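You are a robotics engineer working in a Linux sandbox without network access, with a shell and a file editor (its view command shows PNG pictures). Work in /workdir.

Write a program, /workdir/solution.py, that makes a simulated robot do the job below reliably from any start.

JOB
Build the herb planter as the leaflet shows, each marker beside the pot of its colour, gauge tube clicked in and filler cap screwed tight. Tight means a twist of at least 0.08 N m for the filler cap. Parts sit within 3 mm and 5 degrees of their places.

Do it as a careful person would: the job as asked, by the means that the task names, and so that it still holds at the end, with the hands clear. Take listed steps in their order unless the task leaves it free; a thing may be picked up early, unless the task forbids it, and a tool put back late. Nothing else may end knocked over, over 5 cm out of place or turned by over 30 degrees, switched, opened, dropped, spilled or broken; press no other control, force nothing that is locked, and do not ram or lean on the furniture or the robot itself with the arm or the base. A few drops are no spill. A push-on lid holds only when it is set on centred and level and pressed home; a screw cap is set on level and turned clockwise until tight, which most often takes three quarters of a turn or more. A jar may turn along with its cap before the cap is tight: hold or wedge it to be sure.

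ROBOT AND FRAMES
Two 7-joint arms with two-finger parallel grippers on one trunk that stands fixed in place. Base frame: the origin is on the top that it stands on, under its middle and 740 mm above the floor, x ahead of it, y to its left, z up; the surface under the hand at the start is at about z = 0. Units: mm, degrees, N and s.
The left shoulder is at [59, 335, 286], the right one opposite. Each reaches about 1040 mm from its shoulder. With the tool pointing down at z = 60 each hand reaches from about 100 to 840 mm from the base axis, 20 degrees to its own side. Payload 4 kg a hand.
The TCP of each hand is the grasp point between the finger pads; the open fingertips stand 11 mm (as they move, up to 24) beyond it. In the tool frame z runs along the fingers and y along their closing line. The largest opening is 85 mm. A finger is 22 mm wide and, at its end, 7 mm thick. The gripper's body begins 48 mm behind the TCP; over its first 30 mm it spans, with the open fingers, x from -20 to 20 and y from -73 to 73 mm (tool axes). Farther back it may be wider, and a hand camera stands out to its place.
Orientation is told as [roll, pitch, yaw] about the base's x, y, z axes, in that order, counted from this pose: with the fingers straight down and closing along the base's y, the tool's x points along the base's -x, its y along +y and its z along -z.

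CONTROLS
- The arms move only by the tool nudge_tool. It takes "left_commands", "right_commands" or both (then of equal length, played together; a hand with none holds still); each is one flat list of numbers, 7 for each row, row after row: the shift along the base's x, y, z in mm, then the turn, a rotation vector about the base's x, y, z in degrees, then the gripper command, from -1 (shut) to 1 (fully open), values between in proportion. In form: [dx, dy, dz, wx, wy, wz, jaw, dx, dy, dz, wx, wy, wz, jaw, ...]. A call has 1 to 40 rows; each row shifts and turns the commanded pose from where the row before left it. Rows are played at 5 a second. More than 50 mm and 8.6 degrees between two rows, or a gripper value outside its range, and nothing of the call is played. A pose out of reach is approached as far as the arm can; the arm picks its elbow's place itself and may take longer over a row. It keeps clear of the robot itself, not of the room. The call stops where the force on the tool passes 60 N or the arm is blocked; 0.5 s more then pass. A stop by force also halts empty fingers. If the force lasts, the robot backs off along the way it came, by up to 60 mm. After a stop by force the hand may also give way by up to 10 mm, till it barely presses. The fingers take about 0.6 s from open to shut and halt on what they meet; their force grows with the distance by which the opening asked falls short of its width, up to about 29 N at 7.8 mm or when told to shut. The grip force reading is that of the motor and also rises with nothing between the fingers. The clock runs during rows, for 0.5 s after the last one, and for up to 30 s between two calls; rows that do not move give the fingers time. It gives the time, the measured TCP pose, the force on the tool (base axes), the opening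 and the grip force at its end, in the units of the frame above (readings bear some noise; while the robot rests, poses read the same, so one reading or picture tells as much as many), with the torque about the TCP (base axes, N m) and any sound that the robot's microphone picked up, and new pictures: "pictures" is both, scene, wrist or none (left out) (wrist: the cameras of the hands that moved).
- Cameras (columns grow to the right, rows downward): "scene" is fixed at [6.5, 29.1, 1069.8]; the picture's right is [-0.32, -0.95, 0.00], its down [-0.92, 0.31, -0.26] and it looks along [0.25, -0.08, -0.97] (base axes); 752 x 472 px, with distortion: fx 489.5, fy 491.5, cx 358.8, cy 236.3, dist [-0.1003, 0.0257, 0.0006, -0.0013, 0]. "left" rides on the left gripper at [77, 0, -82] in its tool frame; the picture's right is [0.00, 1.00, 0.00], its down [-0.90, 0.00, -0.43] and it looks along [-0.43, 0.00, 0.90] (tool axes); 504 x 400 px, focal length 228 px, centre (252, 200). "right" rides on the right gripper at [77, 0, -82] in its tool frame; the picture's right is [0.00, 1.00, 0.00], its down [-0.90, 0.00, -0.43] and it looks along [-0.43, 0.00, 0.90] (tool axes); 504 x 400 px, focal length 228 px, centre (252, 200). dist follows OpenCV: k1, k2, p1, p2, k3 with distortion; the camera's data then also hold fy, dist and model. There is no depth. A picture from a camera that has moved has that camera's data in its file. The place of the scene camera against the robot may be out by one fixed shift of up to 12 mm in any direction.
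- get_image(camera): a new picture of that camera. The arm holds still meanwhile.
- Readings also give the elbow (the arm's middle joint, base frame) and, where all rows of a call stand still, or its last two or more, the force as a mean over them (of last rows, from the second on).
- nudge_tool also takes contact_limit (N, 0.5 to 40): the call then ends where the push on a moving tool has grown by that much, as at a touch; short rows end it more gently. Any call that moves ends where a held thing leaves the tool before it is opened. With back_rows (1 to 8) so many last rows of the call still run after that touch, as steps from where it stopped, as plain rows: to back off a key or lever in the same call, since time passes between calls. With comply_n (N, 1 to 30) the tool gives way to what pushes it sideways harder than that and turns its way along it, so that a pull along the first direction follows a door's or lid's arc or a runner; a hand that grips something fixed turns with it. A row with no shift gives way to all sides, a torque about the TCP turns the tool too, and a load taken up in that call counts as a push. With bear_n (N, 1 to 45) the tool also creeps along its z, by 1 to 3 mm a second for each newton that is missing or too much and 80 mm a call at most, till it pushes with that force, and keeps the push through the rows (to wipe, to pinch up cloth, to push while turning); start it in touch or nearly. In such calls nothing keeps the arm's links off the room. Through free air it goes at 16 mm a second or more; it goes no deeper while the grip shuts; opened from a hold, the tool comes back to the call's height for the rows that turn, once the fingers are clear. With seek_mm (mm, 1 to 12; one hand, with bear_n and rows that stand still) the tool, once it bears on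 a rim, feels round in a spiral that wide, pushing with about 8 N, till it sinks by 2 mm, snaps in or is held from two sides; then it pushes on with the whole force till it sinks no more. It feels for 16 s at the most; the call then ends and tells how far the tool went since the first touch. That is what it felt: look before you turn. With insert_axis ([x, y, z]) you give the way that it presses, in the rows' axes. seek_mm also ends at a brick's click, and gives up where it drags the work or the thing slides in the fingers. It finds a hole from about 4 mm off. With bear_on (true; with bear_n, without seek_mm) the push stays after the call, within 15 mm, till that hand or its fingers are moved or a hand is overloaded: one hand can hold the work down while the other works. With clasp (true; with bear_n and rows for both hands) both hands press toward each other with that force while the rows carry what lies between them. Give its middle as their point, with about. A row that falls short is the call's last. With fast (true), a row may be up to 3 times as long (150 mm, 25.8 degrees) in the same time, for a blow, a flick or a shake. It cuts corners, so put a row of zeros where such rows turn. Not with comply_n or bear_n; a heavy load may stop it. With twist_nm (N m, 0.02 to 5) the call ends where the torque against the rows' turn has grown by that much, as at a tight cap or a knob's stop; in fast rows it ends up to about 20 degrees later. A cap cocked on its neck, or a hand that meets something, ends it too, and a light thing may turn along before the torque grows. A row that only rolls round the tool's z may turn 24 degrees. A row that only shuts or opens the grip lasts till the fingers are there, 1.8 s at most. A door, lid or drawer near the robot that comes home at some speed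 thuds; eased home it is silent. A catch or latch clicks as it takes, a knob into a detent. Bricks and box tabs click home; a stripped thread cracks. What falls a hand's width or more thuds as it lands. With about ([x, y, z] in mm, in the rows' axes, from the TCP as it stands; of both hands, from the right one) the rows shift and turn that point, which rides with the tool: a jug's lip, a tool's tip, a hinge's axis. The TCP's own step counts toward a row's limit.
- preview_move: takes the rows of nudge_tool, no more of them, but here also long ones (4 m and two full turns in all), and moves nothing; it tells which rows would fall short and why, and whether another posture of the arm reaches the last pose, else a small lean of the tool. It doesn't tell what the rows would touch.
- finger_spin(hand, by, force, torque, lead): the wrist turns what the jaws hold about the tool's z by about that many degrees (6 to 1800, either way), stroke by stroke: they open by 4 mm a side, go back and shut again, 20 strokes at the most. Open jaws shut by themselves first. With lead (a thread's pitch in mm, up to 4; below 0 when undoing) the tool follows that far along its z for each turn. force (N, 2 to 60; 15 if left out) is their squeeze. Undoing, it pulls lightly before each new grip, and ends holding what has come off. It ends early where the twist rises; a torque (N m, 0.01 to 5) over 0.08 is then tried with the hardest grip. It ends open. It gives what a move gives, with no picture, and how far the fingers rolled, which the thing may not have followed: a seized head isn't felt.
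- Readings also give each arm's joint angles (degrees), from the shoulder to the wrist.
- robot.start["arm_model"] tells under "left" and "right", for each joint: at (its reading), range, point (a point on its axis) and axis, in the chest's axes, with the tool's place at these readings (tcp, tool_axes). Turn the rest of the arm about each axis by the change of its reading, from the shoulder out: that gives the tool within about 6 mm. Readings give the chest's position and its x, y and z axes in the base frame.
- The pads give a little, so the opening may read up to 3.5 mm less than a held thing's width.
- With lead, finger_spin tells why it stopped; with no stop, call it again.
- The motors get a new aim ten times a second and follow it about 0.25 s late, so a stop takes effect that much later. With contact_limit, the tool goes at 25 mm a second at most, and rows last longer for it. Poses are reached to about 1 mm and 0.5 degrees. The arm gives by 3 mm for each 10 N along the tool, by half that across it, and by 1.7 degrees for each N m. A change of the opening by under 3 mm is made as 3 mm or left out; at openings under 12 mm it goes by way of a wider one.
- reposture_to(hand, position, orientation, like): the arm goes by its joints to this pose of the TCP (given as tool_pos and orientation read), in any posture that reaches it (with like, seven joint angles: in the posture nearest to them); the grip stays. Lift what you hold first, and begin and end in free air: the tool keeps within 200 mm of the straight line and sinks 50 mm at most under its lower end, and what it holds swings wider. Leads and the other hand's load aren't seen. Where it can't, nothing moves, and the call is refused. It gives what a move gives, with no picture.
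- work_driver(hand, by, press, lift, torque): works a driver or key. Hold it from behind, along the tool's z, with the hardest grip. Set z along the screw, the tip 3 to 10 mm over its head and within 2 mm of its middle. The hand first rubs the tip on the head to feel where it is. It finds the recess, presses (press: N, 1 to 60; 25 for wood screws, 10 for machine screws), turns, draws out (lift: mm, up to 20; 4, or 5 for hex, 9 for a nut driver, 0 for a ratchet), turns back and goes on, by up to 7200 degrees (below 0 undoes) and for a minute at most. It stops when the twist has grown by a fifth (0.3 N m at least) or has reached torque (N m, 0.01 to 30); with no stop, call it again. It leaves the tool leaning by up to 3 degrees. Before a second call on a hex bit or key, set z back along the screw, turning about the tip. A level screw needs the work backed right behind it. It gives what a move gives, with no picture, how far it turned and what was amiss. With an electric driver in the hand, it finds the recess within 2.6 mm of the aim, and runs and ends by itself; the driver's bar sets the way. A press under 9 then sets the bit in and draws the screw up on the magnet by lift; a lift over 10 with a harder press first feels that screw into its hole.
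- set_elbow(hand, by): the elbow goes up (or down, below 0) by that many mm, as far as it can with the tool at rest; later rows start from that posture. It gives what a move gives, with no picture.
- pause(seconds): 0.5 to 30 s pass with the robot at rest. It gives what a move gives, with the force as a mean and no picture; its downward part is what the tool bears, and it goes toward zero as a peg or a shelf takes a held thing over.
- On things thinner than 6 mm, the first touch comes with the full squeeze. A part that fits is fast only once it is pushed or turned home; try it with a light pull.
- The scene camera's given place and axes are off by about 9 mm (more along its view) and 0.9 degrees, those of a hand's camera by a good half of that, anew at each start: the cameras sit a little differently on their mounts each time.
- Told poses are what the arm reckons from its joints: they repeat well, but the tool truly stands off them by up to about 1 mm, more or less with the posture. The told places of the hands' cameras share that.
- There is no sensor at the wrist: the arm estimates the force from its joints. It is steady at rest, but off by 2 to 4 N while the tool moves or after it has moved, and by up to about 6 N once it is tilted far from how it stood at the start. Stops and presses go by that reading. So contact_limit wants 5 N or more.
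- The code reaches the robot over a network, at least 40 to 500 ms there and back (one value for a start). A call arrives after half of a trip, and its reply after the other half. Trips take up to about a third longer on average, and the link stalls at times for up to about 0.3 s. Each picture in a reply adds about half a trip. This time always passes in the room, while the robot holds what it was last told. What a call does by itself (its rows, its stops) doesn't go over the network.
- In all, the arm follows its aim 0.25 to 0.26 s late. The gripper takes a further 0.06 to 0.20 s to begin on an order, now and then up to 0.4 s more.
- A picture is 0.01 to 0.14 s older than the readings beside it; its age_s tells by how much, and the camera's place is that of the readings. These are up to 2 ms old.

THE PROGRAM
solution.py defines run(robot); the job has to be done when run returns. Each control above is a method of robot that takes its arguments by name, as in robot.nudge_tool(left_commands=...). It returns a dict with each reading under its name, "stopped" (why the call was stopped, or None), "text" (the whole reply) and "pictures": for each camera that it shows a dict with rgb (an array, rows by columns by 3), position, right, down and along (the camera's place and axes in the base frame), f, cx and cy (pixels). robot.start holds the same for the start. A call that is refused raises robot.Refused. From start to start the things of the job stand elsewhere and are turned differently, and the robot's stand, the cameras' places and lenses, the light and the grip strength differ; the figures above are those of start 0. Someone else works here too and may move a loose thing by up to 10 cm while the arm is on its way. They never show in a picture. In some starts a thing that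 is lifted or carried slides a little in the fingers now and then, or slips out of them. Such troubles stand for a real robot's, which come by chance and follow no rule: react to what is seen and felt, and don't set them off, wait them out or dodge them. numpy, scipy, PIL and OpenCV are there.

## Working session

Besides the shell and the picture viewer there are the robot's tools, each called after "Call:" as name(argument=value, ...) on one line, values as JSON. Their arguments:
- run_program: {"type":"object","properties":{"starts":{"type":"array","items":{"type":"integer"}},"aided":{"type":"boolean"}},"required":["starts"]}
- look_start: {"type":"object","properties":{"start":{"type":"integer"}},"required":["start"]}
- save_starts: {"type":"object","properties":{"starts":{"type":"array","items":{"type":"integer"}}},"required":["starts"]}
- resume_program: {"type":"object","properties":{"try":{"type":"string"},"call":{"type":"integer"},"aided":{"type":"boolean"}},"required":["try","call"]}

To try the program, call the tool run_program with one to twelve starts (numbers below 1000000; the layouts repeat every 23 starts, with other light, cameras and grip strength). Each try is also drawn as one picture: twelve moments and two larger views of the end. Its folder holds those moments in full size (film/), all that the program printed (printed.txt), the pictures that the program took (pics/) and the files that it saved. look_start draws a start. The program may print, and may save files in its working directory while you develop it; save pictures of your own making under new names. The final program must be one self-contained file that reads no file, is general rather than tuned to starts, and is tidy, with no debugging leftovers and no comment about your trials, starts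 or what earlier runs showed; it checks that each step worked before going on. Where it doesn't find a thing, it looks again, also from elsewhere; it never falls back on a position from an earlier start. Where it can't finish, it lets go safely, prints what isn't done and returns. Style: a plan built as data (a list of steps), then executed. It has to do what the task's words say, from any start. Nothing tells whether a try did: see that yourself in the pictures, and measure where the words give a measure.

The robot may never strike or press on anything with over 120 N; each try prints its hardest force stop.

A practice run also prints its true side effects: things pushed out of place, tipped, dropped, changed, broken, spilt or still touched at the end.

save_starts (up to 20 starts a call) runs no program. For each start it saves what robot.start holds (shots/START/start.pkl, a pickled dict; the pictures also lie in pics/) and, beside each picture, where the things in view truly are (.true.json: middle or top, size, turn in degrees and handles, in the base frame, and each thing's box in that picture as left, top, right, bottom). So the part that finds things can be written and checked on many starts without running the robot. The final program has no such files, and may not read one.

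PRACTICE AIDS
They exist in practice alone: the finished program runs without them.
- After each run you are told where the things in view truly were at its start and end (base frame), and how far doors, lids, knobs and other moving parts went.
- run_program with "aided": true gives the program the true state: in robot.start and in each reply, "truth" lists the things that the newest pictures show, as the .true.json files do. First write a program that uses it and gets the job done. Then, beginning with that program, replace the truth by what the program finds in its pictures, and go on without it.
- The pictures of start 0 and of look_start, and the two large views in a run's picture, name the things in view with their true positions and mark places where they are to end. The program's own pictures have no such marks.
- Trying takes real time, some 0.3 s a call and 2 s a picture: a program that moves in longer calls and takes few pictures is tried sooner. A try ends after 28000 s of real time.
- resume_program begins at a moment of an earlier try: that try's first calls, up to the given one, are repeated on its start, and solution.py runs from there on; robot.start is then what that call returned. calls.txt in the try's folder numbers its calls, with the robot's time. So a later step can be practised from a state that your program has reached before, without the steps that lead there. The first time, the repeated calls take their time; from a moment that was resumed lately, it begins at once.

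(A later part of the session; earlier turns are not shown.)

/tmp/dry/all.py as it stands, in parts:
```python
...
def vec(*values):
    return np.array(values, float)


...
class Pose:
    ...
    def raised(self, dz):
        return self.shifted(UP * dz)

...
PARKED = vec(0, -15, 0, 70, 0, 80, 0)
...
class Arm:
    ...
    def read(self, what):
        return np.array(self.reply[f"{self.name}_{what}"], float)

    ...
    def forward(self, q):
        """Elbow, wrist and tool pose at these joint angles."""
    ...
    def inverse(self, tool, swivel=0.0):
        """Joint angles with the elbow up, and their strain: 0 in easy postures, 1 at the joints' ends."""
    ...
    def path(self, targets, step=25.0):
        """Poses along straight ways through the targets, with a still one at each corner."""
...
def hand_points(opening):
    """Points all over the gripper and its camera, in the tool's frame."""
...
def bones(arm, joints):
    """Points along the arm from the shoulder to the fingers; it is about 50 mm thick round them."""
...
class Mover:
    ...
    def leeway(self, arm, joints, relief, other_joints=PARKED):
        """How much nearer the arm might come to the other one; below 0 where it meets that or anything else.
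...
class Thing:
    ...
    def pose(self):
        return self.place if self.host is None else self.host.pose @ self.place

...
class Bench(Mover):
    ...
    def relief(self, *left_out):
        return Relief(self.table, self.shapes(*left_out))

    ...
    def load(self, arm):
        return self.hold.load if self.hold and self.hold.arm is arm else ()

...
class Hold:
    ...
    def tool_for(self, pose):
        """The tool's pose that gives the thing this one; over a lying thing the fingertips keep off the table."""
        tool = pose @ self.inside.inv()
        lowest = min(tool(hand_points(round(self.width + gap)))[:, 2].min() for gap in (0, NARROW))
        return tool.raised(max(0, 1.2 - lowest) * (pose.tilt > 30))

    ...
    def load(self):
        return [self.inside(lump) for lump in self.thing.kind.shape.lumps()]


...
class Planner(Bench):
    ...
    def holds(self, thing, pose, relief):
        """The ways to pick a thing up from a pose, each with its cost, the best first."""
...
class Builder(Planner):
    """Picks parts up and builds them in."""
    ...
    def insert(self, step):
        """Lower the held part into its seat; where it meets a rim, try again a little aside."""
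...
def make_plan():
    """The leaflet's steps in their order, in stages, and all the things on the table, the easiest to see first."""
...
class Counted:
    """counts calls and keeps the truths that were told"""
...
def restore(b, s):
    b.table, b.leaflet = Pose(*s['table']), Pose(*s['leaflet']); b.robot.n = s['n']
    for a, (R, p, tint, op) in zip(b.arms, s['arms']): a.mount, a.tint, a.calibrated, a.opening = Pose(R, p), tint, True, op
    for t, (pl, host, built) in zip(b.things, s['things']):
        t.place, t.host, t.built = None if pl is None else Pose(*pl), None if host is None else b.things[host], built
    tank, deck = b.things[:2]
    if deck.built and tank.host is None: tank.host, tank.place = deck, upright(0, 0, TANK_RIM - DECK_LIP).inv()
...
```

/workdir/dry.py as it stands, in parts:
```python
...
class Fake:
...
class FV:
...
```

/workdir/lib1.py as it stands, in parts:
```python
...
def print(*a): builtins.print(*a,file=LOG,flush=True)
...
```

```bash
cd /workdir && for r in 103 104; do echo == $r; grep -E "^STEP|TROUBLE|GIVEN|CRASH|END|Error|stopover|drag|INJECTED|sighted|WATCH|STUCK|right at|left at|shut on|set down|UNCONF" runs/021_start$r/log.txt | cut -c1-150 | head -125; done
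```

```text
== 103
STEP 0 wick call 43 t 140 cpu 81 real 327
   left at [ 487.  -178.6    1.8] tilt 0 lean 0 width 12 opening 32.0 [-50.   62.4   0.   49.8   0.   67.8 -70. ]
    shut on 12.1 39.3 left 0.1 [-1.2 -0.6  0.5  0.1  0.2 -0.2]
   INJECTED from 64 [-27.7  16.   -0. ] [-0.7 -0.3 40. ]
  TROUBLE injected drop
   sighted wick 3 0.66 [ 478.4 -194.1   31.3] 0 0 | 0.29 [ 543.8 -299.2    7.3] 180 90 | 0.29 [ 543.8 -296.2    7.3] -0 90
   sighted wick 4 0.48 [ 478.6 -194.2   31. ] 0 0 | 0.12 [ 468.4 -188.2   29.3] -0 0 | 0.02 [ 473.2 -194.     6.1] -40 90
   right at [ 478.6 -194.2    1. ] tilt 0 lean 0 width 12 opening 32.0 [ 18.   37.9   0.  106.8   0.   35.2  12. ]
    shut on 12.1 39.4 left 0.5 [ 0.5  0.7 -0.5 -0.   0.1 -0.2]
STEP 4 float call 84 t 269 cpu 87 real 467
   right at [ 455.4 -579.3    3.9] tilt 0 lean 0 width 5.6 opening 25.6 [-32.2  36.4   0.   99.8  -0.   43.8 -72.8]
    shut on 5.9 38.3 left -0.5 [-0.1 -0.1  0.2 -0.1  0.  -0.2]
   INJECTED from 90 [-0.6 -2.   0. ] [ 0.7 -0.8 40. ]
  TROUBLE injected drop
   sighted float 3 0.79 [ 456.6 -579.6   60.8] 0 0 | 0.13 [ 458.6 -576.2   38.2] 149 164 | 0.11 [ 456.  -581.6   45.3] 0 166
   sighted float 4 0.74 [ 456.8 -579.7   61.7] -0 0 | 0.23 [ 456.5 -581.8   40.9] 26 168 | 0.13 [ 451.5 -579.9   56.3] -0 0
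   right at [ 456.8 -579.7    3.7] tilt 0 lean 0 width 5.6 opening 25.6 [ -32.2   36.6    0.    99.5   -0.    44.  -117.8]
    shut on 5.9 37.8 left -0.9 [-0.8 -0.1  0.6 -0.  -0.  -0.1]
STEP 5 deck call 124 t 347 cpu 93 real 566
   right at [ 256.7 -526.5   -0.1] tilt 0 lean 10 width 12 opening 32.0 [-39.5  31.9   0.  128.7   9.8  28.6  19. ]
    shut on 12.1 39.7 left -0.3 [ 0.2 -0.2 -0.2 -0.1  0.1  0.2]
STEP 7 gauge tube call 138 t 379 cpu 93 real 605
   stopover cost 2.89 [ 318.1 -541.7   15.6] yaw 150 tilt 94
   right at [ 380.4 -384.7   15.9] tilt 95 lean 20 width 20.4 opening 40.4 [-10.7  40.2   0.  116.5  -2.3  43.3  -2.7]
    shut on 20.3 39.3 left 0.2 [ 0.1  0.1 -0.6  0.  -0.1 -0.1]
   INJECTED from 43 [-0.9 -5.6  0. ] [-15.7   7.8  40. ]
  TROUBLE injected drop
   sighted gauge tube 3 0.53 [ 351.6 -360.6   11.4] -104 95 | 0.47 [ 351.7 -360.6   11. ] -104 95 | 0.34 [ 352.3 -361.5   13.4] 78 94
   sighted gauge tube 4 0.57 [ 351.6 -360.3   12.6] -104 94 | 0.50 [ 351.6 -360.3   12.7] -104 94 | 0.36 [ 353.4 -360.6   12. ] 77 94
   stopover cost 5.01 [ 318.1 -541.7   15.6] yaw 150 tilt 94
   right at [ 383.5 -368.2   15.2] tilt 94 lean 20 width 20.4 opening 40.4 [ -8.2  40.9   0.  114.   -2.7  45.   -3.4]
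    shut on 18.7 39.7 left -0.6 [ 0.4 -0.4  0.1 -0.1 -0.  -0.1]
    set down, left -1.1
   sighted gauge tube 4 0.58 [ 334.9 -513.2   13. ] 150 94 | 0.51 [ 334.7 -513.4   12.6] 150 96 | 0.36 [ 334.2 -514.8   13.3] -31 95
   right at [ 318.4 -541.7   15.6] tilt 94 lean 60 width 20.4 opening 40.4 [  30.9   67.1   32.1  108.4   20.    51.1 -144.6]
    shut on 20.7 40.1 left -0.1 [ 0.6 -1.1 -0.2 -0.1 -0.  -0. ]
STEP 8 green pot call 200 t 540 cpu 114 real 836
   right at [396.7  13.7  -0.3] tilt 0 lean 0 width 57 opening 77.0 [ 45.6  41.2   0.   98.4   0.   40.4 -90.6]
    shut on 57.3 40.0 left 0.4 [ 0.  -0.1 -1.2 -0.2  0.  -0.3]
   INJECTED from 83 [ 0.1 -0.5  0. ] [-0.1  0.5 40. ]
  TROUBLE injected drop
   sighted green pot 3 0.69 [344.6  85.   26.4] 176 73 | 0.61 [344.6  85.   26.1] 176 73 | 0.51 [344.3  83.5  26.5] 176 77
   sighted green pot 4 0.63 [344.   83.9  27.6] 176 73 | 0.56 [344.1  83.7  27.6] 177 73 | 0.39 [344.5  80.7  27.2] 177 80
   sighted green marker 4 0.30 [319.4 100.2   3.1] -28 91 | 0.30 [319.2 100.2   3.7] -27 94 | 0.23 [322.4  98.8   3.3] -21 95
  TROUBLE the green pot was not found
   sighted green pot 3 0.63 [344.5  84.2  27. ] 176 73 | 0.56 [344.5  84.1  26.8] 176 73 | 0.56 [344.5  84.1  26.8] 176 73
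   sighted green pot 4 0.62 [344.1  84.   28. ] 176 73 | 0.55 [344.1  84.   27.9] 176 73 | 0.35 [343.6  80.8  28.9] 175 80
   sighted green marker 4 0.27 [333.9 126.5   4.2] 75 135 | 0.25 [321.5  99.5   2. ] -24 95 | 0.23 [322.7  99.    3.7] -20 95
   drag right [344.6  90.9  88. ] [ -0. -40.   0.]
   sighted green pot 3 0.62 [345.   77.2  27.7] 177 73 | 0.56 [344.8  77.1  26.9] 177 74 | 0.56 [344.8  77.1  26.8] 177 74
   sighted green pot 4 0.65 [344.5  76.9  27.8] 177 73 | 0.58 [344.6  76.8  27.8] 177 73 | 0.35 [344.   71.8  28.4] 177 84
   sighted green marker 4 0.32 [330.4  99.   16.2] 160 72 | 0.29 [318.1  93.8   3.8] 56 95 | 0.29 [332.5  97.6  15.7] -178 78
  TROUBLE the green pot was not found
   sighted green pot 3 0.64 [344.9  77.3  27.1] 177 73 | 0.56 [344.9  77.2  26.8] 177 73 | 0.56 [344.9  77.2  26.8] 177 73
   sighted green pot 4 0.63 [344.7  76.9  27.7] 177 73 | 0.55 [344.7  76.7  27.5] 177 73 | 0.55 [344.7  76.8  27.5] 177 73
   drag right [345.   83.8  87.7] [ 34.6 -20.    0. ]
   sighted green pot 3 0.70 [334.3  68.1  26.5] -176 72 | 0.61 [334.3  68.2  26.3] -176 72 | 0.61 [334.2  68.2  26.3] -176 72
   sighted green pot 4 0.65 [333.5  66.9  28.2] -176 72 | 0.57 [333.5  67.   28.2] -176 72 | 0.38 [333.5  63.2  28.7] -177 81
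  TROUBLE the green pot was not found
   sighted green pot 3 0.65 [334.2  67.4  27. ] -176 72 | 0.57 [334.2  67.5  27. ] -176 72 | 0.36 [334.9  62.8  28.2] -175 82
   sighted green pot 4 0.63 [333.7  67.   28.2] -176 72 | 0.57 [333.6  67.2  28.6] -176 71 | 0.34 [334.3  62.5  29.4] -176 81
   drag right [333.2  73.9  88.3] [ 34.6 -20.    0. ]
   sighted green pot 3 0.71 [341.2  48.2  26.4] 179 72 | 0.62 [341.2  48.1  26.9] 179 72 | 0.41 [342.1  44.1  26.9] -179 81
   sighted green pot 4 0.66 [340.9  47.   28.4] 179 72 | 0.59 [341.   47.1  28.5] 179 72 | 0.35 [340.3  42.9  29.4] 178 81
   stopover cost 7.39 [ 309.8 -408.9   18.8] yaw 60 tilt 72
   right at [340.5  18.4  19.3] tilt 72 lean 10 width 57 opening 77.0 [57.4 46.7  0.  89.7  6.6 52.3 27.2]
    shut on 56.9 39.8 left -0.8 [-0.3  0.7  0.4 -0.1 -0.  -0. ]
    set down, left 0.6
   sighted green pot 4 0.63 [ 336.3 -419.1   27.6] 61 72 | 0.58 [ 336.4 -419.2   27.7] 62 71 | 0.58 [ 336.4 -419.2   27.7] 62 71
   stopover cost 2.92 [ 304.6 -423.2    0. ] yaw 0 tilt 0
   right at [ 311.2 -405.5   18.6] tilt 72 lean 40 width 57 opening 77.0 [-22.4  52.6   0.   95.1  -4.1  72.2  -3.4]
    shut on 57.3 39.9 left 0.0 [-0.3 -0.5 -0.5 -0.   0.  -0.2]
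    set down, left 1.5
   sighted green pot 4 0.80 [ 304.8 -423.2   30.4] -0 0 | 0.60 [ 304.8 -423.2   44.8] 0 180 | 0.53 [ 304.7 -423.3   44.9] -0 179
   right at [ 304.8 -423.2    0.4] tilt 0 lean 12 width 57 opening 77.0 [-16.7  29.8   0.  128.6   6.2  33.3  11.1]
    shut on 57.3 39.6 left 0.4 [ 0.5 -0.1 -0.8  0.1 -0.2 -0.1]
STEP 9 purple pot call 396 t 1195 cpu 258 real 1747
   left at [159.4 -19.9   0.5] tilt 0 lean 12 width 57 opening 77.0 [-64.6  34.1   0.  117.1  18.9  35.5  48.5]
    shut on 57.3 39.4 left 0.2 [ 0.6 -0.8  0.9 -0.1  0.1 -0.1]
   INJECTED from 42 [ 0.1 10.6  0. ] [ 1.1 -1.8 40. ]
  TROUBLE injected drop
   sighted purple pot 3 0.75 [168.1 -74.7  26.1] 8 73 | 0.66 [168.1 -74.7  26. ] 8 73 | 0.66 [168.1 -74.7  25.9] 8 73
   sighted purple pot 4 0.73 [168.  -74.1  26.3] 8 72 | 0.64 [168.  -74.1  26.3] 8 72 | 0.64 [168.  -74.   26.3] 8 72
  TROUBLE the purple pot was not found
   sighted purple pot 3 0.74 [168.  -74.5  26.4] 9 73 | 0.65 [168.  -74.4  26.3] 8 72 | 0.34 [167.8 -73.8  27.7] 11 89
   sighted purple pot 4 0.72 [167.9 -74.2  26.2] 8 72 | 0.64 [167.9 -74.5  26.5] 8 71 | 0.35 [167.4 -69.2  26.6] 7 84
   drag left [168.8 -81.1  86.2] [-34.6 -20.    0. ]
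   sighted purple pot 3 0.76 [163.7 -75.   25.8] 5 73 | 0.67 [163.7 -75.   25.8] 5 73 | 0.66 [163.7 -74.9  26. ] 5 73
   sighted purple pot 4 0.72 [163.7 -74.8  26. ] 5 72 | 0.63 [163.6 -74.8  26. ] 5 72 | 0.36 [163.6 -70.2  26.8] 5 83
   stopover cost 11.12 [ 230.2 -538.    18.8] yaw 150 tilt 72
   right at [161.1 -46.3  17. ] tilt 72 lean 20 width 57 opening 77.0 [ 75.2  36.9   0.  121.3  10.2  41.1  11.1]
    shut on 56.6 39.4 left -0.2 [-0.6  1.  -0.3 -0.1  0.1 -0.1]
    set down, left -1.3
   sighted purple pot 4 0.68 [ 245.  -512.6   27.8] 151 73 | 0.60 [ 245.  -512.7   27.9] 151 73 | 0.60 [ 245.  -512.8   27.9] 151 73
   stopover cost 4.82 [ 269.3 -528.9   18.8] yaw -60 tilt 72
   right at [ 231.1 -537.6   18.8] tilt 73 lean 30 width 57 opening 77.0 [-70.7  38.7   0.  128.1 -35.7  39.9 -15.5]
    shut on 56.6 39.1 left 0.7 [-1.  -0.1 -1.2  0.  -0.  -0.1]
    set down, left -0.8
   sighted purple pot 4 0.68 [ 245.1 -543.    27.6] -60 72 | 0.59 [ 245.  -543.    27.6] -60 72 | 0.37 [ 248.9 -541.5   28.1] -62 82
   stopover cost 4.75 [ 299.3 -528.9   18.8] yaw -60 tilt 72
   right at [ 269.9 -528.8   18.6] tilt 72 lean 20 width 57 opening 77.0 [-30.7  33.9   0.  130.7  35.9  30.5  27. ]
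    shut on 56.6 39.6 left -0.8 [ 0.5  0.5  0.5  0.   0.  -0.3]
    set down, left -0.8
   sighted purple pot 4 0.68 [ 275.2 -543.1   27.7] -61 72 | 0.60 [ 275.4 -543.1   27.7] -61 72 | 0.41 [ 278.1 -541.8   27.8] -62 80
   stopover cost 4.61 [ 290.2 -568.    18.8] yaw 150 tilt 72
   right at [ 300.2 -529.1   18.7] tilt 72 lean 20 width 57 opening 77.0 [-28.2  35.3   0.  125.7  31.1  34.   29.3]
    shut on 56.6 39.5 left -0.9 [ 0.8  0.8  0.  -0.1 -0.  -0.2]
    set down, left -0.8
   sighted purple pot 4 0.64 [ 305.2 -543.7   27.8] 151 73 | 0.56 [ 305.1 -543.8   27.8] 151 73 | 0.37 [ 303.4 -547.1   28.8] 151 80
   stopover cost 4.31 [ 329.3 -558.9   18.8] yaw -60 tilt 72
   right at [ 291.2 -568.7   18.8] tilt 73 lean 20 width 57 opening 77.0 [-57.2  36.1   0.  123.  -31.9  34.8 -33.5]
    shut on 56.6 39.2 left -0.5 [-1.2 -0.6  0.1  0.   0.2 -0. ]
    set down, left -1.2
   sighted purple pot 4 0.66 [ 305.4 -573.5   27.7] -61 72 | 0.57 [ 305.3 -573.5   27.7] -61 72 | 0.33 [ 309.6 -570.6   28.3] -60 84
  TROUBLE no grasp takes the purple pot to its place
   stopover cost 4.76 [ 320.2 -568.    18.8] yaw 150 tilt 72
   right at [ 330.3 -559.5   18.7] tilt 72 lean 30 width 57 opening 77.0 [-24.   42.7   0.  113.1  32.6  48.1  26.2]
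    shut on 56.6 39.5 left 0.7 [-0.5  0.4 -1.2 -0.1  0.  -0.1]
    set down, left -1.0
   sighted purple pot 4 0.66 [ 335.2 -542.8   27.3] 150 72 | 0.58 [ 335.2 -542.8   27.4] 150 72 | 0.57 [ 335.2 -542.8   27.3] 150 72
   stopover cost 4.33 [ 290.2 -598.    18.8] yaw 150 tilt 72
   right at [ 321.  -567.6   18.3] tilt 72 lean 20 width 57 opening 77.0 [-53.3  37.1   0.  120.1 -32.6  35.6 -37.6]
    shut on 56.6 40.0 left -0.4 [-0.1 -0.6 -0.  -0.  -0.2 -0.1]
    set down, left -0.6
   sighted purple pot 4 0.68 [ 304.  -572.2   27.9] 150 72 | 0.60 [ 304.  -572.2   27.9] 150 72 | 0.33 [ 302.  -576.8   28.2] 152 84
== 104
STEP 0 wick call 43 t 144 cpu 80 real 350
   right at [ 303.9 -401.     2. ] tilt 0 lean 25 width 12 opening 32.0 [-26.2  36.9   0.  119.1 -10.5  48.3 -10.1]
    shut on 11.5 30.6 left 0.3 [-0.6  0.4 -0.5  0.2  0.2 -0.3]
   INJECTED from 64 [-22.6 -22.6  -0. ] [ 0.8 -1.7 40. ]
  TROUBLE injected drop
   sighted wick 3 0.26 [ 294.5 -391.7    7. ] -136 90 | 0.26 [ 304.5 -402.2    7. ] 44 90 | 0.26 [ 303.  -401.     6.3] 43 90
   sighted wick 4 0.33 [ 294.2 -391.5    8. ] -134 90 | 0.29 [ 294.3 -391.4    8.3] -134 88 | 0.29 [ 294.4 -391.6    8.4] -134 88
   stopover cost 6.13 [ 505.3 -699.4    6. ] yaw 150 tilt 90
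   right at [ 315.7 -412.4    8. ] tilt 90 lean 10 width 12 opening 32.0 [-39.8  35.7 -24.6 132.3  23.1  25.5 132.2]
    shut on 12.1 29.8 left -0.1 [ 0.9 -0.5 -0.6 -0.1 -0.  -0.3]
    set down, left 0.6
   sighted wick 4 0.34 [ 512.2 -685.6    7. ] -30 90 | 0.34 [ 519.5 -673.     7. ] 150 90 | 0.34 [ 512.2 -685.5    7. ] -30 90
   stopover cost 4.49 [ 580.3 -703.4    6. ] yaw 180 tilt 90
   right at [ 527.4 -659.7    7. ] tilt 90 lean 10 width 12 opening 32.0 [-44.   54.5   0.   74.7 -12.1  53.9 111. ]
    shut on 11.5 29.9 left -0.1 [-0.3 -0.4 -0.2 -0.2 -0.1  0. ]
    set down, left 0.5
   sighted wick 4 0.33 [ 579.2 -685.7    6.6] -0 90 | 0.33 [ 579.2 -671.2    6.6] 180 90 | 0.33 [ 579.2 -671.4    6.5] 180 90
   stopover cost 4.31 [ 580.3 -673.4    6. ] yaw 180 tilt 90
   right at [ 579.3 -655.7    6.6] tilt 90 lean 0 width 12 opening 32.0 [-34.6  59.5   0.   61.9   0.   58.6 124.4]
    shut on 12.1 29.8 left 0.3 [ 0.3 -0.3 -0.6  0.1 -0.1  0. ]
    set down, left -0.8
   sighted wick 4 0.32 [ 579.1 -658.3    8.8] -0 90 | 0.32 [ 579.  -658.2    8.3] -0 90 | 0.32 [ 578.5 -644.1    6.9] 180 90
   stopover cost 4.34 [ 606.2 -598.4    6. ] yaw -60 tilt 90
   right at [ 579.2 -628.3    8.8] tilt 90 lean 0 width 12 opening 32.0 [-32.5  57.6   0.   66.5  -0.   56.  122.3]
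    shut on 11.5 29.6 left -0.9 [-0.3 -0.6 -0.3 -0.  -0.  -0.3]
    set down, left -0.2
   sighted wick 4 0.34 [ 578.6 -613.8    6.6] -60 90 | 0.34 [ 591.2 -606.6    6.5] 120 90 | 0.30 [ 591.2 -606.6    6.6] 120 91
   stopover cost 3.89 [ 520.3 -673.4    0. ] yaw 0 tilt 0
   right at [ 604.6 -598.8    6.6] tilt 90 lean 50 width 12 opening 32.0 [-53.8  59.    0.   93.1 -73.4  52.6 144.2]
  TROUBLE the right arm has no free way
   stopover cost 3.83 [ 190.3 -403.4    0. ] yaw 0 tilt 0
   right at [ 603.9 -598.2    6.5] tilt 90 lean 40 width 12 opening 32.0 [-49.5  55.    0.   91.7 -62.3  45.7 130.8]
  TROUBLE the wick was not found
   sighted wick 3 0.40 [ 444.4 -567.9   29.5] -0 0 | 0.37 [ 654.  -549.3    5.9] 130 90 | 0.35 [ 641.6 -557.5    5.2] -55 90
   sighted wick 4 
   sighted wick 6 0.39 [ 640.1 -558.6   30.1] 0 0 | 0.37 [ 641.1 -559.4    8.8] -57 90 | 0.37 [ 653.  -549.4    6.3] 128 90
   sighted wick 4 0.35 [ 642.6 -559.3    7.7] -51 90 | 0.32 [ 654.4 -551.4    8.9] 123 90 | 0.31 [ 653.4 -550.3    8.5] 129 91
   stopover cost 3.49 [ 580.3 -643.4    0. ] yaw 0 tilt 0
   right at [ 665.8 -540.4    7.7] tilt 90 lean 50 width 12 opening 32.0 [-45.1  61.9   0.   83.7 -68.5  55.  136.7]
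    shut on 12.1 29.7 left -0.3 [ 0.5 -0.4  0.4  0.1 -0.2 -0. ]
    set down, left 1.0
   sighted wick 4 0.57 [ 580.8 -641.7   31.8] 0 0 | 0.09 [ 589.7 -646.2    5.5] -115 90 | 0.09 [ 576.3 -651.6    5.7] 153 90
   right at [ 580.8 -641.7    1.8] tilt 0 lean 25 width 12 opening 32.0 [-43.5  50.7   0.   82.9 -35.3  44.5 -81.4]
    shut on 12.1 29.8 left 0.4 [-0.7  0.5 -0.7  0.2  0.   0.1]
STEP 4 float call 231 t 699 cpu 125 real 995
   right at [ 437.7 -566.1    3.9] tilt 0 lean 12 width 5.6 opening 25.6 [-27.9  40.5   0.   92.2   6.6  58.1  23.9]
    shut on 5.9 28.5 left -0.8 [-0.9 -0.1  0.6  0.2  0.1 -0.1]
   INJECTED from 63 [-0.3 -0.9  0. ] [ 2.   0.1 40. ]
  TROUBLE injected drop
   sighted float 3 0.81 [ 438.5 -566.1   61.5] 0 0 | 0.18 [ 438.5 -571.5   58.3] -0 0 | 0.11 [ 438.2 -564.7   63.4] 24 164
   sighted float 4 0.74 [ 438.8 -566.2   62.2] 0 0 | 0.22 [ 438.2 -564.2   43.6] -161 167 | 0.12 [ 439.8 -566.3   42.2] 0 164
   right at [ 438.8 -566.2    4.2] tilt 0 lean 12 width 5.6 opening 25.6 [-40.2  32.4   0.  109.7 -19.7  35.4 -94. ]
    shut on 5.9 28.5 left -0.6 [ 0.4  0.7  0.  -0.  -0.2  0.1]
STEP 5 deck call 270 t 787 cpu 131 real 1084
   right at [ 213.3 -590.4    0.1] tilt 0 lean 20 width 12 opening 32.0 [-61.   39.3   0.  112.9  -1.8  47.8  -2.5]
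    shut on 12.1 29.9 left -0.1 [-0.4  0.8  0.2 -0.1  0.1 -0. ]
STEP 7 gauge tube call 284 t 820 cpu 132 real 1116
   stopover cost 2.83 [ 251.8 -509.8   15.6] yaw 120 tilt 94
   right at [ 441.9 -348.3   16.4] tilt 95 lean 20 width 20.4 opening 40.4 [ 16.4  43.3   0.  106.8  24.2  43.9  36.6]
    shut on 20.5 30.0 left -0.1 [-0.7 -0.7  0.   0.   0.1 -0. ]
   INJECTED from 61 [0.9 2.6 0. ] [-1.2  0.8 40. ]
  TROUBLE injected drop
   sighted gauge tube 3 0.49 [ 461.5 -324.9   13.5] 165 95 | 0.43 [ 461.5 -324.9   13.6] 165 94 | 0.35 [ 542.  -360.8   10.9] -179 94
   sighted gauge tube 4 0.56 [ 461.6 -324.6   13.6] 166 95 | 0.50 [ 461.6 -324.6   13.6] 166 95 | 0.37 [ 461.4 -326.1   13.2] -14 87
   stopover cost 4.00 [ 596.7 -494.9   15.6] yaw -30 tilt 94
   right at [ 453.9 -356.6   16.2] tilt 95 lean 10 width 20.4 opening 40.4 [  9.1  39.9   0.  111.2  16.6  34.   53. ]
    shut on 18.9 29.6 left 0.2 [-0.9 -0.7 -0.4  0.1 -0.1  0.2]
    set down, left -0.7
   sighted gauge tube 4 0.58 [ 578.7 -524.3   13.6] -29 95 | 0.51 [ 578.7 -524.3   13.6] -29 95 | 0.37 [ 578.5 -523.4   11. ] 152 94
   right at [ 594.9 -495.6   16.2] tilt 95 lean 50 width 20.4 opening 40.4 [-45.6  63.6   0.   78.6 -52.6  67.8 140.5]
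    shut on 18.9 30.0 left 0.3 [ 0.4 -0.8 -0.5  0.   0.2 -0.2]
STEP 8 green pot call 350 t 983 cpu 151 real 1302
   left at [390.6   7.4   1. ] tilt 0 lean 0 width 57 opening 77.0 [-44.3  39.4   0.  102.3  -0.   38.3 -45.7]
    shut on 57.4 29.6 left 0.1 [0.8 0.9 0.3 0.3 0.  0.1]
   INJECTED from 77 [-1.2 -1.   0. ] [ 2.  2. 40.]
  TROUBLE injected drop
   sighted green pot 3 0.68 [222.6 -48.2  25.6] 142 72 | 0.60 [223.1 -48.   26.3] 141 71 | 0.42 [219.8 -52.2  25.7] 144 82
   sighted green pot 4 0.73 [223.7 -47.9  26.8] 142 72 | 0.65 [223.8 -47.8  26.8] 142 72 | 0.41 [220.7 -50.9  27.6] 143 82
  TROUBLE the green pot was not found
   sighted green pot 3 0.73 [223.8 -48.   26.6] 142 72 | 0.65 [223.7 -48.   26.4] 142 72 | 0.64 [223.8 -48.   26.5] 142 72
   sighted green pot 4 0.71 [223.7 -48.1  26.7] 142 73 | 0.62 [223.7 -48.   26.6] 142 73 | 0.36 [219.8 -51.4  27.5] 147 82
   drag left [228.  -42.6  86.7] [40.  0.  0.]
   sighted green pot 3 0.35 [248.1 -77.5  26.7] 117 72 | 0.32 [248.4 -77.3  26.9] 117 72 | 0.30 [244.9 -81.   28.7] 0 0
   sighted green pot 4 0.36 [248.2 -77.4  27.2] 117 72 | 0.32 [248.2 -77.4  27.2] 117 72 | 0.20 [264.1 -68.8  36.9] -61 121
  TROUBLE the green pot was not found
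   sighted green pot 3 0.34 [248.4 -77.5  26.9] 117 73 | 0.33 [244.  -77.8  29.4] -0 0 | 0.29 [248.3 -77.5  26.8] 117 73
   sighted green pot 4 0.34 [248.1 -77.5  27.5] 117 72 | 0.30 [248.3 -77.4  27.7] 117 71 | 0.20 [243.8 -78.9  28.7] 116 82
   sighted green pot 6 0.26 [248.3 -77.4  26.6] 117 72 | 0.23 [248.4 -77.4  26.5] 117 72 | 0.14 [244.1 -81.6  42.5] 17 180
   sighted green pot 4 0.25 [248.2 -77.4  27.1] 117 73 | 0.22 [248.3 -77.4  27.3] 117 72 | 0.15 [267.1 -67.7  33.9] -57 123
   sighted green pot 15 0.17 [248.3 -77.4  27.2] 117 72 | 0.15 [248.3 -77.4  27.5] 118 72 | 0.09 [245.1 -92.2  31.6] 34 123
   sighted green pot 24 0.17 [248.2 -77.4  27.5] 118 72 | 0.15 [248.2 -77.4  27.7] 118 72 | 0.09 [244.6 -91.9  32.9] 30 123
  TROUBLE the green pot was not found
   sighted green pot 3 0.17 [248.3 -77.6  26.5] 117 72 | 0.15 [248.4 -77.5  26.4] 117 72 | 0.12 [246.8 -81.8  42. ] -0 180
   sighted green pot 6 0.18 [248.3 -77.4  26.3] 117 72 | 0.16 [248.4 -77.3  26.1] 117 72 | 0.14 [243.4 -81.6  43. ] 11 180
   sighted green pot 15 0.17 [248.2 -77.3  27.2] 117 72 | 0.15 [248.3 -77.3  27.3] 117 72 | 0.08 [245.5 -93.8  30.4] 36 123
   sighted green pot 24 0.17 [248.2 -77.3  27.6] 117 72 | 0.15 [248.3 -77.3  27.6] 117 72 | 0.08 [247.2 -78.2  30.1] 118 89
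  TROUBLE the green pot was not found
   sighted green pot 3 0.17 [248.2 -77.4  26.7] 117 72 | 0.16 [244.6 -78.9  28.8] -0 0 | 0.15 [248.2 -77.4  26.9] 117 72
   sighted green pot 6 0.18 [248.3 -77.3  26.4] 117 72 | 0.16 [248.3 -77.3  26.3] 117 72 | 0.14 [243.5 -81.3  43.1] 10 180
   sighted green pot 15 0.17 [248.2 -77.2  27.1] 117 72 | 0.15 [248.2 -77.3  27.3] 117 72 | 0.10 [244.3 -91.1  33.6] 29 123
   sighted green pot 24 0.17 [248.2 -77.3  27.4] 117 72 | 0.15 [248.2 -77.3  27.6] 117 72 | 0.12 [244.1 -91.   34.3] 178 123
  TROUBLE the green pot was not found
   sighted green pot 3 0.17 [248.2 -77.5  26.7] 117 72 | 0.16 [244.6 -79.   29. ] -0 0 | 0.15 [248.3 -77.4  26.7] 117 72
   sighted green pot 6 0.18 [248.3 -77.4  26.5] 117 72 | 0.16 [248.4 -77.3  26.4] 117 72 | 0.14 [243.6 -81.5  43.3] 15 180
   sighted green pot 15 0.17 [248.2 -77.4  27.8] 117 72 | 0.15 [248.3 -77.4  27.7] 117 72 | 0.08 [247.3 -78.1  29.8] 118 89
   sighted green pot 24 0.17 [248.2 -77.3  27.6] 117 72 | 0.15 [248.3 -77.3  27.8] 117 72 | 0.09 [242.8 -91.7  26.8] 28 72
  TROUBLE the green pot was not found
GIVEN UP the green pot was not found
END 630 2021.3
```

```bash
cd /workdir && grep -n -A32 "^STEP 0" runs/021_start102/log.txt | cut -c1-250; tail -22 runs/021_start102/joints.jsonl | python3 -c "
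import sys,json,numpy as np
np.set_printoptions(precision=0,suppress=True,linewidth=200)
for l in sys.stdin:
    r=json.loads(l); print(r[0],r[1],round(r[2]),np.array(r[3]),np.array(r[5]),np.array(r[6]))"
```

```text
23:STEP 0 wick call 44 t 138 cpu 105 real 357
24-   direct cost 2.25
25-   left at [  39.  -210.8    1.8] tilt 0 lean 25 width 12 opening 32.0 [-78.3  44.3   0.   98.9  42.6  36.3  73.4]
26-      [47 nudge_tool t=185] left hand out of reach, approached as far as the arm can: row 7 (row 7: the arm would meet the other arm; short by 16.0 mm and 0.0 degrees)
27-   short [  44.9 -207.4  134.3] [ -56.4    0.6 -118.6    0.1    0.1    0.2] [-76.4  26.8   2.7  84.5  25.3  62.7  98. ] (array([-78.3,  36.2,   0. ,  95.8,  34.5,  45.2,  84.2]), 0)
28-  TROUBLE the left arm fell short
29-   direct cost 3.87
30-   left at [  39.  -210.8    1.8] tilt 0 lean 25 width 12 opening 32.0 [-78.3  44.3   0.   98.9  42.6  36.3  73.4]
31-    refit wick 1 share 0.60 moved [ 0.2 -0.4 -0.3  0.  -0.  -0. ] z 1.5
32-  TROUBLE the left arm has no free way
33-   direct cost 5.84
34-   left at [  39.2 -211.2    1.5] tilt 0 lean 25 width 12 opening 32.0 [-78.2  44.4   0.   98.9  42.6  36.4  73.5]
35-    refit wick 1 share 0.61 moved [-0.6 -0.2 -0.3 -0.  -0.  -0. ] z 1.2
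36-    refit wick 2 share 0.69 moved [ 0.1 -0.1 -1.6 -0.  -0.   0. ] z -0.3
37-      truth wick [ 0.4  0.4 23.3] 1 0
38-    shut on 12.1 23.2 left 1.7 [-0.3  0.1 -0.9 -0.1 -0.1 -0.2]
39-    in hand support 0.52 y -0.0 [-0.   0.  -0.3 -0.  -0.  -0. ]
40-   INJECTED from 64 [ 16.  -27.7   0. ] [-0.7  2.6 40. ]
41-  TROUBLE injected drop
42-  DROPPED at [  44.2 -204.9  157.9]
43-   visit: the left arm has no free way
44-   visit: the left arm has no free way
45-   visit: the left arm has no free way
46-   sighted wick 0 
47-   visit: the left arm has no free way
48-   visit: the left arm has no free way
49-   visit: the left arm has no free way
50-   sighted wick 0 
51-   visit: the left arm has no free way
52-   visit: the left arm has no free way
53-   visit: the left arm has no free way
54-   visit: the left arm has no free way
55-   visit: the left arm has no free way
31 reposture_to 90 [ -0. -15.   0.  70.  -0.  80.   1.] [  73.   26.    1.  107.   -6.   43. -128.] [120. 155. 664.]
33 reposture_to 104 [ -0. -15.   0.  70.  -0.  80.   1.] [ 73.  32.  -2.  86.   5.  58. 133.] [132. 118. 642.]
35 reposture_to 112 [ -0. -15.   0.  70.  -0.  80.   1.] [  0. -15.   0.  70.   0.  80.   0.] [-50. 336. 692.]
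36 reposture_to 119 [ 22.  13.  -4. 134. -12.  39. 133.] [  0. -15.   0.  70.   0.  80.   0.] [-50. 336. 692.]
38 reposture_to 128 [ 73.  -9.  -2. 132.   6.  49. -33.] [  0. -15.   0.  70.   0.  80.   0.] [-50. 336. 692.]
40 reposture_to 133 [  66.   15.   -0.  127.   -8.   37. -105.] [  0. -15.   0.  70.   0.  80.   0.] [-50. 336. 692.]
42 nudge_tool 134 [  66.   12.    0.  125.   -7.   41. -105.] [  0. -15.   0.  70.   0.  80.   0.] [-50. 336. 692.]
43 reposture_to 138 [  78.   53.   40.   84.  -18.   92. -154.] [  0. -15.   0.  70.   0.  80.   0.] [-50. 336. 692.]
45 reposture_to 176 [  1. -15.   1.  70.  -0.  80.   0.] [  0. -15.   0.  70.   0.  80.   0.] [-50. 336. 692.]
46 reposture_to 183 [  1. -15.   1.  70.   0.  80.   0.] [  77.   24.   -3.   62.  -22.   86. -109.] [105. 167. 671.]
47 nudge_tool 185 [  1. -15.   1.  70.   0.  80.   0.] [ 76.  27.  -3.  84. -25.  63. -98.] [110. 147. 661.]
48 nudge_tool 190 [  1. -15.   1.  70.   0.  80.   0.] [ 75.  36.  -5.  96. -30.  44. -88.] [131.  93. 626.]
49 nudge_tool 197 [  1. -15.   1.  70.   0.  80.   0.] [ 75.  36.  -5.  96. -31.  44. -87.] [131.  93. 626.]
50 nudge_tool 199 [  1. -15.   1.  70.   0.  80.   0.] [ 73.  42.  -7.  98. -33.  36. -83.] [145.  64. 601.]
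51 nudge_tool 200 [  1. -15.   1.  70.   0.  80.   0.] [ 73.  42.  -7.  98. -33.  36. -82.] [146.  63. 600.]
52 nudge_tool 203 [  1. -15.   1.  70.   0.  80.   0.] [ 73.  45.  -9.  99. -34.  33. -80.] [154.  49. 585.]
53 nudge_tool 205 [  1. -15.   1.  70.   0.  80.   0.] [ 73.  45.  -9.  99. -34.  33. -80.] [154.  49. 585.]
54 nudge_tool 206 [  1. -15.   1.  70.   0.  80.   0.] [ 73.  42.  -7.  98. -33.  36. -82.] [146.  62. 599.]
55 nudge_tool 208 [  1. -15.   1.  70.   0.  80.   0.] [ 74.  38.  -6.  97. -32.  41. -86.] [135.  83. 618.]
56 nudge_tool 209 [  1. -15.   1.  70.   0.  80.   0.] [ 104.   44.   16.   79.   -6.   62. -119.] [ -3.  44. 588.]
57 nudge_tool 211 [  1. -15.   1.  70.   0.  80.   0.] [ 104.   41.   16.   77.   -5.   67. -119.] [ -1.  60. 603.]
58 nudge_tool 213 [  1. -15.   1.  70.   0.  80.   0.] [ 104.   41.   16.   77.   -5.   67. -119.] [ -1.  60. 603.]
```

```bash
cd /workdir && ls runs/021_start103 | grep -i "pot" | head -70 | tr '\n' ' '; python3 - <<'E'
import cv2,glob,numpy as np
f=sorted(glob.glob('/workdir/runs/021_start103/ov*_shut_*pot.jpg'))
print(len(f))
ims=[cv2.imread(x)[250:700,250:760] for x in f[1:7]]
cv2.imwrite('/workdir/v/a.png',np.vstack([np.hstack(ims[:3]),np.hstack(ims[3:6])]))
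E
```

```text
ov069_refit_greenpot.jpg ov070_refit_greenpot.jpg ov071_shut_greenpot.jpg ov072_hunt_greenpot.jpg ov073_hunt_greenpot.jpg ov074_hunt_greenpot.jpg ov075_hunt_greenpot.jpg ov076_hunt_greenpot.jpg ov077_hunt_greenpot.jpg ov078_hunt_greenpot.jpg ov079_hunt_greenpot.jpg ov080_hunt_greenpot.jpg ov081_hunt_greenpot.jpg ov082_hunt_greenpot.jpg ov083_hunt_greenpot.jpg ov088_hunt_greenpot.jpg ov089_hunt_greenpot.jpg ov090_hunt_greenpot.jpg ov091_hunt_greenpot.jpg ov092_hunt_greenpot.jpg ov093_hunt_greenpot.jpg ov094_hunt_greenpot.jpg ov095_hunt_greenpot.jpg ov096_hunt_greenpot.jpg ov097_hunt_greenpot.jpg ov098_hunt_greenpot.jpg ov099_hunt_greenpot.jpg ov100_hunt_greenpot.jpg ov101_hunt_greenpot.jpg ov102_hunt_greenpot.jpg ov103_hunt_greenpot.jpg ov104_refit_greenpot.jpg ov105_refit_greenpot.jpg ov106_shut_greenpot.jpg ov107_aside_greenpot.jpg ov108_hunt_greenpot.jpg ov109_hunt_greenpot.jpg ov110_hunt_greenpot.jpg ov111_hunt_greenpot.jpg ov112_refit_greenpot.jpg ov113_refit_greenpot.jpg ov114_shut_greenpot.jpg ov115_aside_greenpot.jpg ov116_hunt_greenpot.jpg ov117_hunt_greenpot.jpg ov118_hunt_greenpot.jpg ov119_hunt_greenpot.jpg ov120_refit_greenpot.jpg ov121_refit_greenpot.jpg ov122_shut_greenpot.jpg ov125_after_greenpot.jpg ov126_refit_purplepot.jpg ov127_refit_purplepot.jpg ov128_shut_purplepot.jpg ov129_hunt_purplepot.jpg ov130_hunt_purplepot.jpg ov131_hunt_purplepot.jpg ov132_hunt_purplepot.jpg ov133_hunt_purplepot.jpg ov134_hunt_purplepot.jpg ov135_hunt_purplepot.jpg ov136_hunt_purplepot.jpg ov137_hunt_purplepot.jpg ov138_hunt_purplepot.jpg ov139_hunt_purplepot.jpg ov140_hunt_purplepot.jpg ov141_refit_purplepot.jpg ov142_refit_purplepot.jpg ov143_shut_purplepot.jpg ov144_aside_purplepot.jpg 19
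```

View /workdir/v/a.png

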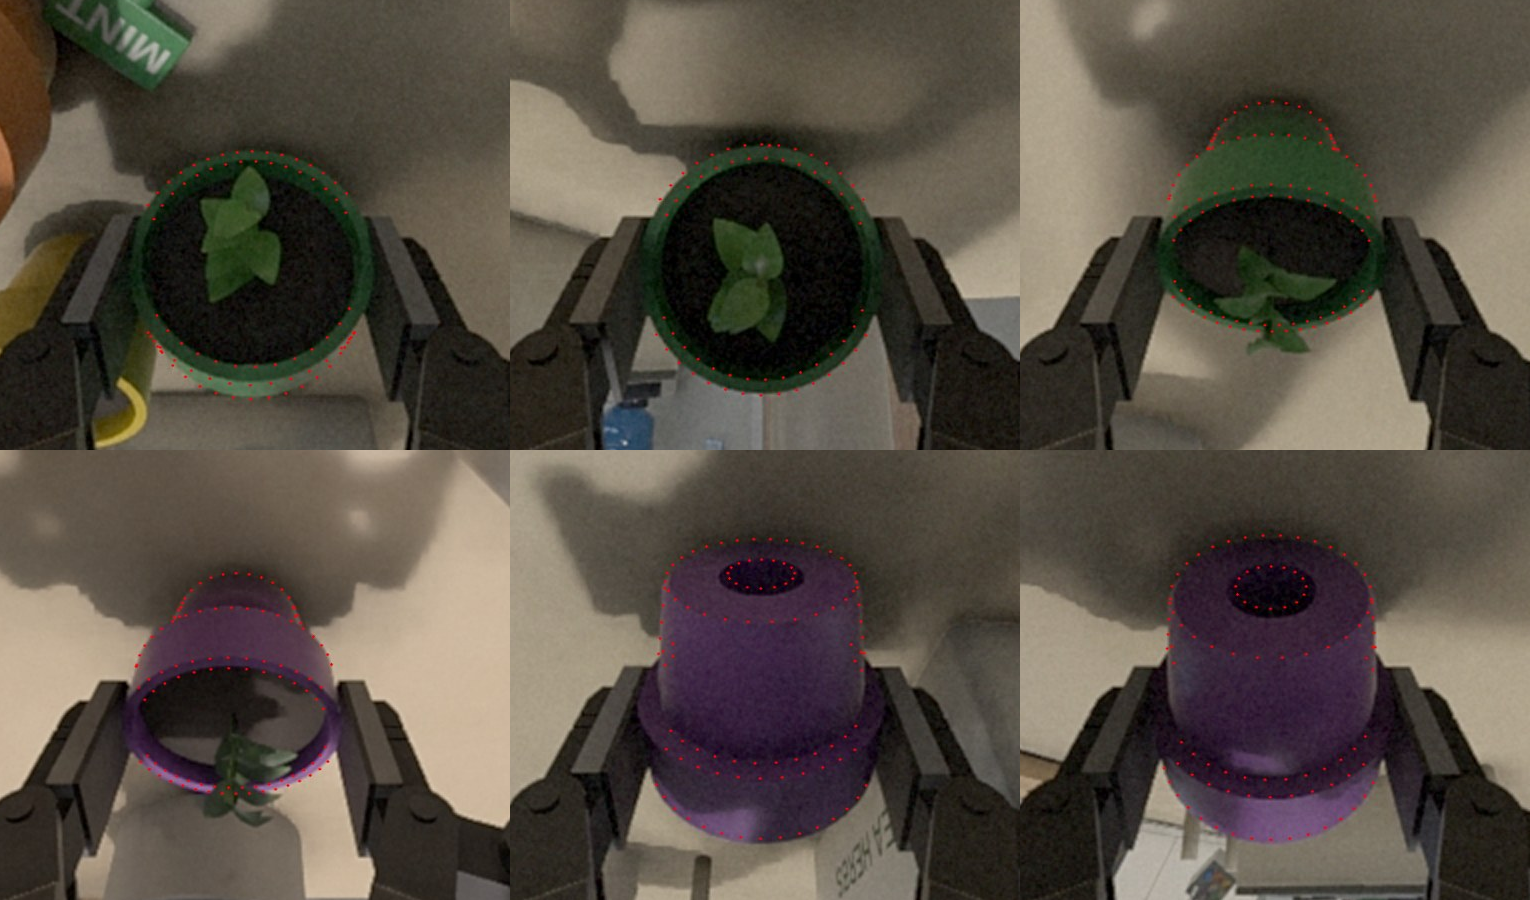

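```bash
cd /workdir && cat > /tmp/t4.py <<'E'
import sys; sys.path.insert(0,'/workdir')
text=open('/workdir/dry.py').read()
exec(text.split("class FV:")[0])
LOG=open('/dev/null','w')
stages,things=make_plan(); b=Builder(Counted(Fake()),things); restore(b,pickle.load(open('/workdir/runs/021_start102/state00.pkl','rb')))
R,L=b.arms; rel=b.relief()
tool=L.forward(vec(-78.3,36.2,0,95.8,34.5,45.2,84.2))[2]
print(tool.p,tool.R)
for dz in range(200,-121,-20):
    q,s=L.inverse(tool.raised(dz)); own=bones(L,q); oth=bones(R,PARKED); d=np.linalg.norm(own[:,None]-oth,axis=2); i,j=np.unravel_index(d.argmin(),d.shape)
    hp=tool.raised(dz)(hand_points(32)); 
    print(dz,round(tool.p[2]+dz),'leeway %.0f'%b.leeway(L,q,rel),i,j,own[i],oth[j],'hand pts to bones %.0f'%np.linalg.norm(hp[:,None]-oth,axis=2).min())
for q in ([-76.4,26.8,2.7,84.5,25.3,62.7,98.],[-77,24,3,62,22,86,109],[-104,41,-16,77,5,67,119]):
    own=bones(L,vec(*q)); d=np.linalg.norm(own[:,None]-oth,axis=2); print(L.forward(vec(*q))[2].p,d.min()-110,np.unravel_index(d.argmin(),d.shape))
w=things[-4:]
for t in w: print(t.pose.p)
t=[t for t in w if t.pose.p[0]<60][0]
for c,h in b.holds(t,t.pose,b.relief(t)): print('%.2f'%c,h.arm.name,h.arm.inverse(h.tool_for(t.pose))[0],'%.0f'%b.leeway(h.arm,h.arm.inverse(h.tool_for(t.pose))[0],rel))
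E
python3 /tmp/t4.py; sed -n 44,60p runs/021_start102/calls.txt | cut -c1-200; grep -h "meet the other\|meet the" runs/0*/log.txt | cut -c1-200 | head; grep -n "\[4[3-6] " runs/021_start102/log.txt
```

```text
[  44.3 -207.5  134.5] [[ 0.8  0.5 -0.4]
 [ 0.5 -0.9 -0.2]
 [-0.4 -0.  -0.9]]
200 334 leeway 9 28 2 [  81.3 -220.8  388.8] [  32.8 -330.   387.3] hand pts to bones 86
180 314 leeway 9 28 1 [  81.3 -220.8  368.8] [  46.4 -330.   336.5] hand pts to bones 82
160 294 leeway 5 28 1 [  81.3 -220.8  348.8] [  46.4 -330.   336.5] hand pts to bones 81
140 274 leeway 5 28 1 [  81.3 -220.8  328.8] [  46.4 -330.   336.5] hand pts to bones 80
120 254 leeway 4 28 0 [  81.3 -220.8  308.8] [  60.  -330.   285.7] hand pts to bones 78
100 234 leeway 1 28 0 [  81.3 -220.8  288.8] [  60.  -330.   285.7] hand pts to bones 76
80 214 leeway 3 28 0 [  81.3 -220.8  268.8] [  60.  -330.   285.7] hand pts to bones 75
60 194 leeway 7 28 0 [  81.3 -220.8  248.8] [  60.  -330.   285.7] hand pts to bones 77
40 174 leeway 15 28 0 [  81.3 -220.8  228.8] [  60.  -330.   285.7] hand pts to bones 84
20 154 leeway 25 28 0 [  81.3 -220.8  208.8] [  60.  -330.   285.7] hand pts to bones 94
0 134 leeway 38 28 0 [  81.3 -220.8  188.8] [  60.  -330.   285.7] hand pts to bones 101
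-20 114 leeway 51 28 0 [  81.3 -220.8  168.8] [  60.  -330.   285.7] hand pts to bones 106
-40 94 leeway 59 25 0 [  97.  -177.2  224.7] [  60.  -330.   285.7] hand pts to bones 111
-60 74 leeway 65 24 0 [ 105.7 -172.2  226.1] [  60.  -330.   285.7] hand pts to bones 118
-80 54 leeway 71 23 0 [ 114.3 -167.2  227.6] [  60.  -330.   285.7] hand pts to bones 127
-100 34 leeway 78 22 0 [ 123.  -162.2  229. ] [  60.  -330.   285.7] hand pts to bones 139
-120 14 leeway 85 22 0 [ 123.  -162.2  209. ] [  60.  -330.   285.7] hand pts to bones 153
[  46.1 -207.5  266.6] 6.098612677527171 (28, 1)
[  42.5 -207.9  410.7] 16.43167410900857 (28, 3)
[  42.  -199.5  156.2] 2.737666687429268 (19, 3)
[  39.  -210.8    1.8]
[ 423.2 -164.3    1.1]
[ 501.9 -279.9    4.6]
[ 528.8 -280.2    7.5]
1.91 left [-78.3  44.3   0.   98.9  42.6  36.3  73.4] 72
44 137.6 s get_image
45 176.2 s reposture_to
46 182.7 s reposture_to
47 184.7 s nudge_tool
48 190.3 s nudge_tool
49 197.3 s nudge_tool
50 199.4 s nudge_tool
51 200.5 s nudge_tool
52 203.1 s nudge_tool
53 204.9 s nudge_tool
54 206.4 s nudge_tool
55 207.6 s nudge_tool
56 209.2 s nudge_tool
57 211.2 s nudge_tool
58 212.6 s nudge_tool
left yaw 96 lean 0 (array([-80.8,  48.8,   0. ,  67.4,  -0. ,  63.9,  -2.7]), 0) left hand would fall short: row 1, 2 (row 1: the arm would meet the other arm; short by 10.0 mm and 2.0 degrees; anothe
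left yaw 96 lean -12 (array([-81. ,  58.9,   0. ,  46.8,  -0.5,  86.3,  -2.4]), 0.2209652983084402) left hand would fall short: row 1, 2 (row 1: the arm would meet the other arm; short by 19.0 mm and 
left yaw 276 lean 0 (array([ -59.3,   56.7,   49.1,   67.4,  -41.4,   72.9, -157.4]), 0.8181586054944034) left hand would fall short: row 1, 2 (row 1: the arm would meet the other arm; short by 12.0 m
left yaw 276 lean 12 (array([-94.3,  63.3, -41.4,  46.8,  33.2,  91. , 161.7]), 0.9108513786219081) left hand would fall short: row 1, 2 (row 1: the arm would meet the other arm; short by 22.0 mm and 
left yaw 276 lean -12 (array([ -53.6,   50.8,   50.5,   84.1,  -48.3,   54.4, -148.3]), 0.8420716618711793) left hand would fall short: row 1 (row 1: the arm would meet the other arm; short by 3.0 mm 
left yaw 6 (array([-80.8,  48.8,   0. ,  67.4,  -0. ,  63.9, -92.7]), 0) left hand would fall short: row 1, 2 (row 1: the arm would meet the other arm; short by 22.0 mm and 0.0 degrees; no clear postu
right yaw 96 lean -12 (array([  2.8,  -3. ,   0. , 159.5, -27.2,  27. , -61.6]), 2.7469363095446937) right hand would fall short: row 1, 2 (row 1: the arm would meet the robot's body; short by 20.0 mm
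right yaw 96 lean -24 (array([-27. ,   6.9,   0. , 159.6, -38.2,  33.3, -20.8]), 2.7639122078091107) right hand would fall short: row 1, 2 (row 1: the arm would meet the robot's body; short by 40.0 mm
right yaw 276 lean 12 (array([  2.8,  -3. ,   0. , 159.5, -27.2,  27. , 118.4]), 2.7469363095446937) right hand would fall short: row 1, 2 (row 1: the arm would meet the robot's body; short by 26.0 mm
right yaw 276 lean 24 (array([-27. ,   6.9,   0. , 159.6, -38.2,  33.3, 159.2]), 2.7639122078091107) right hand would fall short: row 1, 2 (row 1: the arm would meet the robot's body; short by 31.0 mm
```

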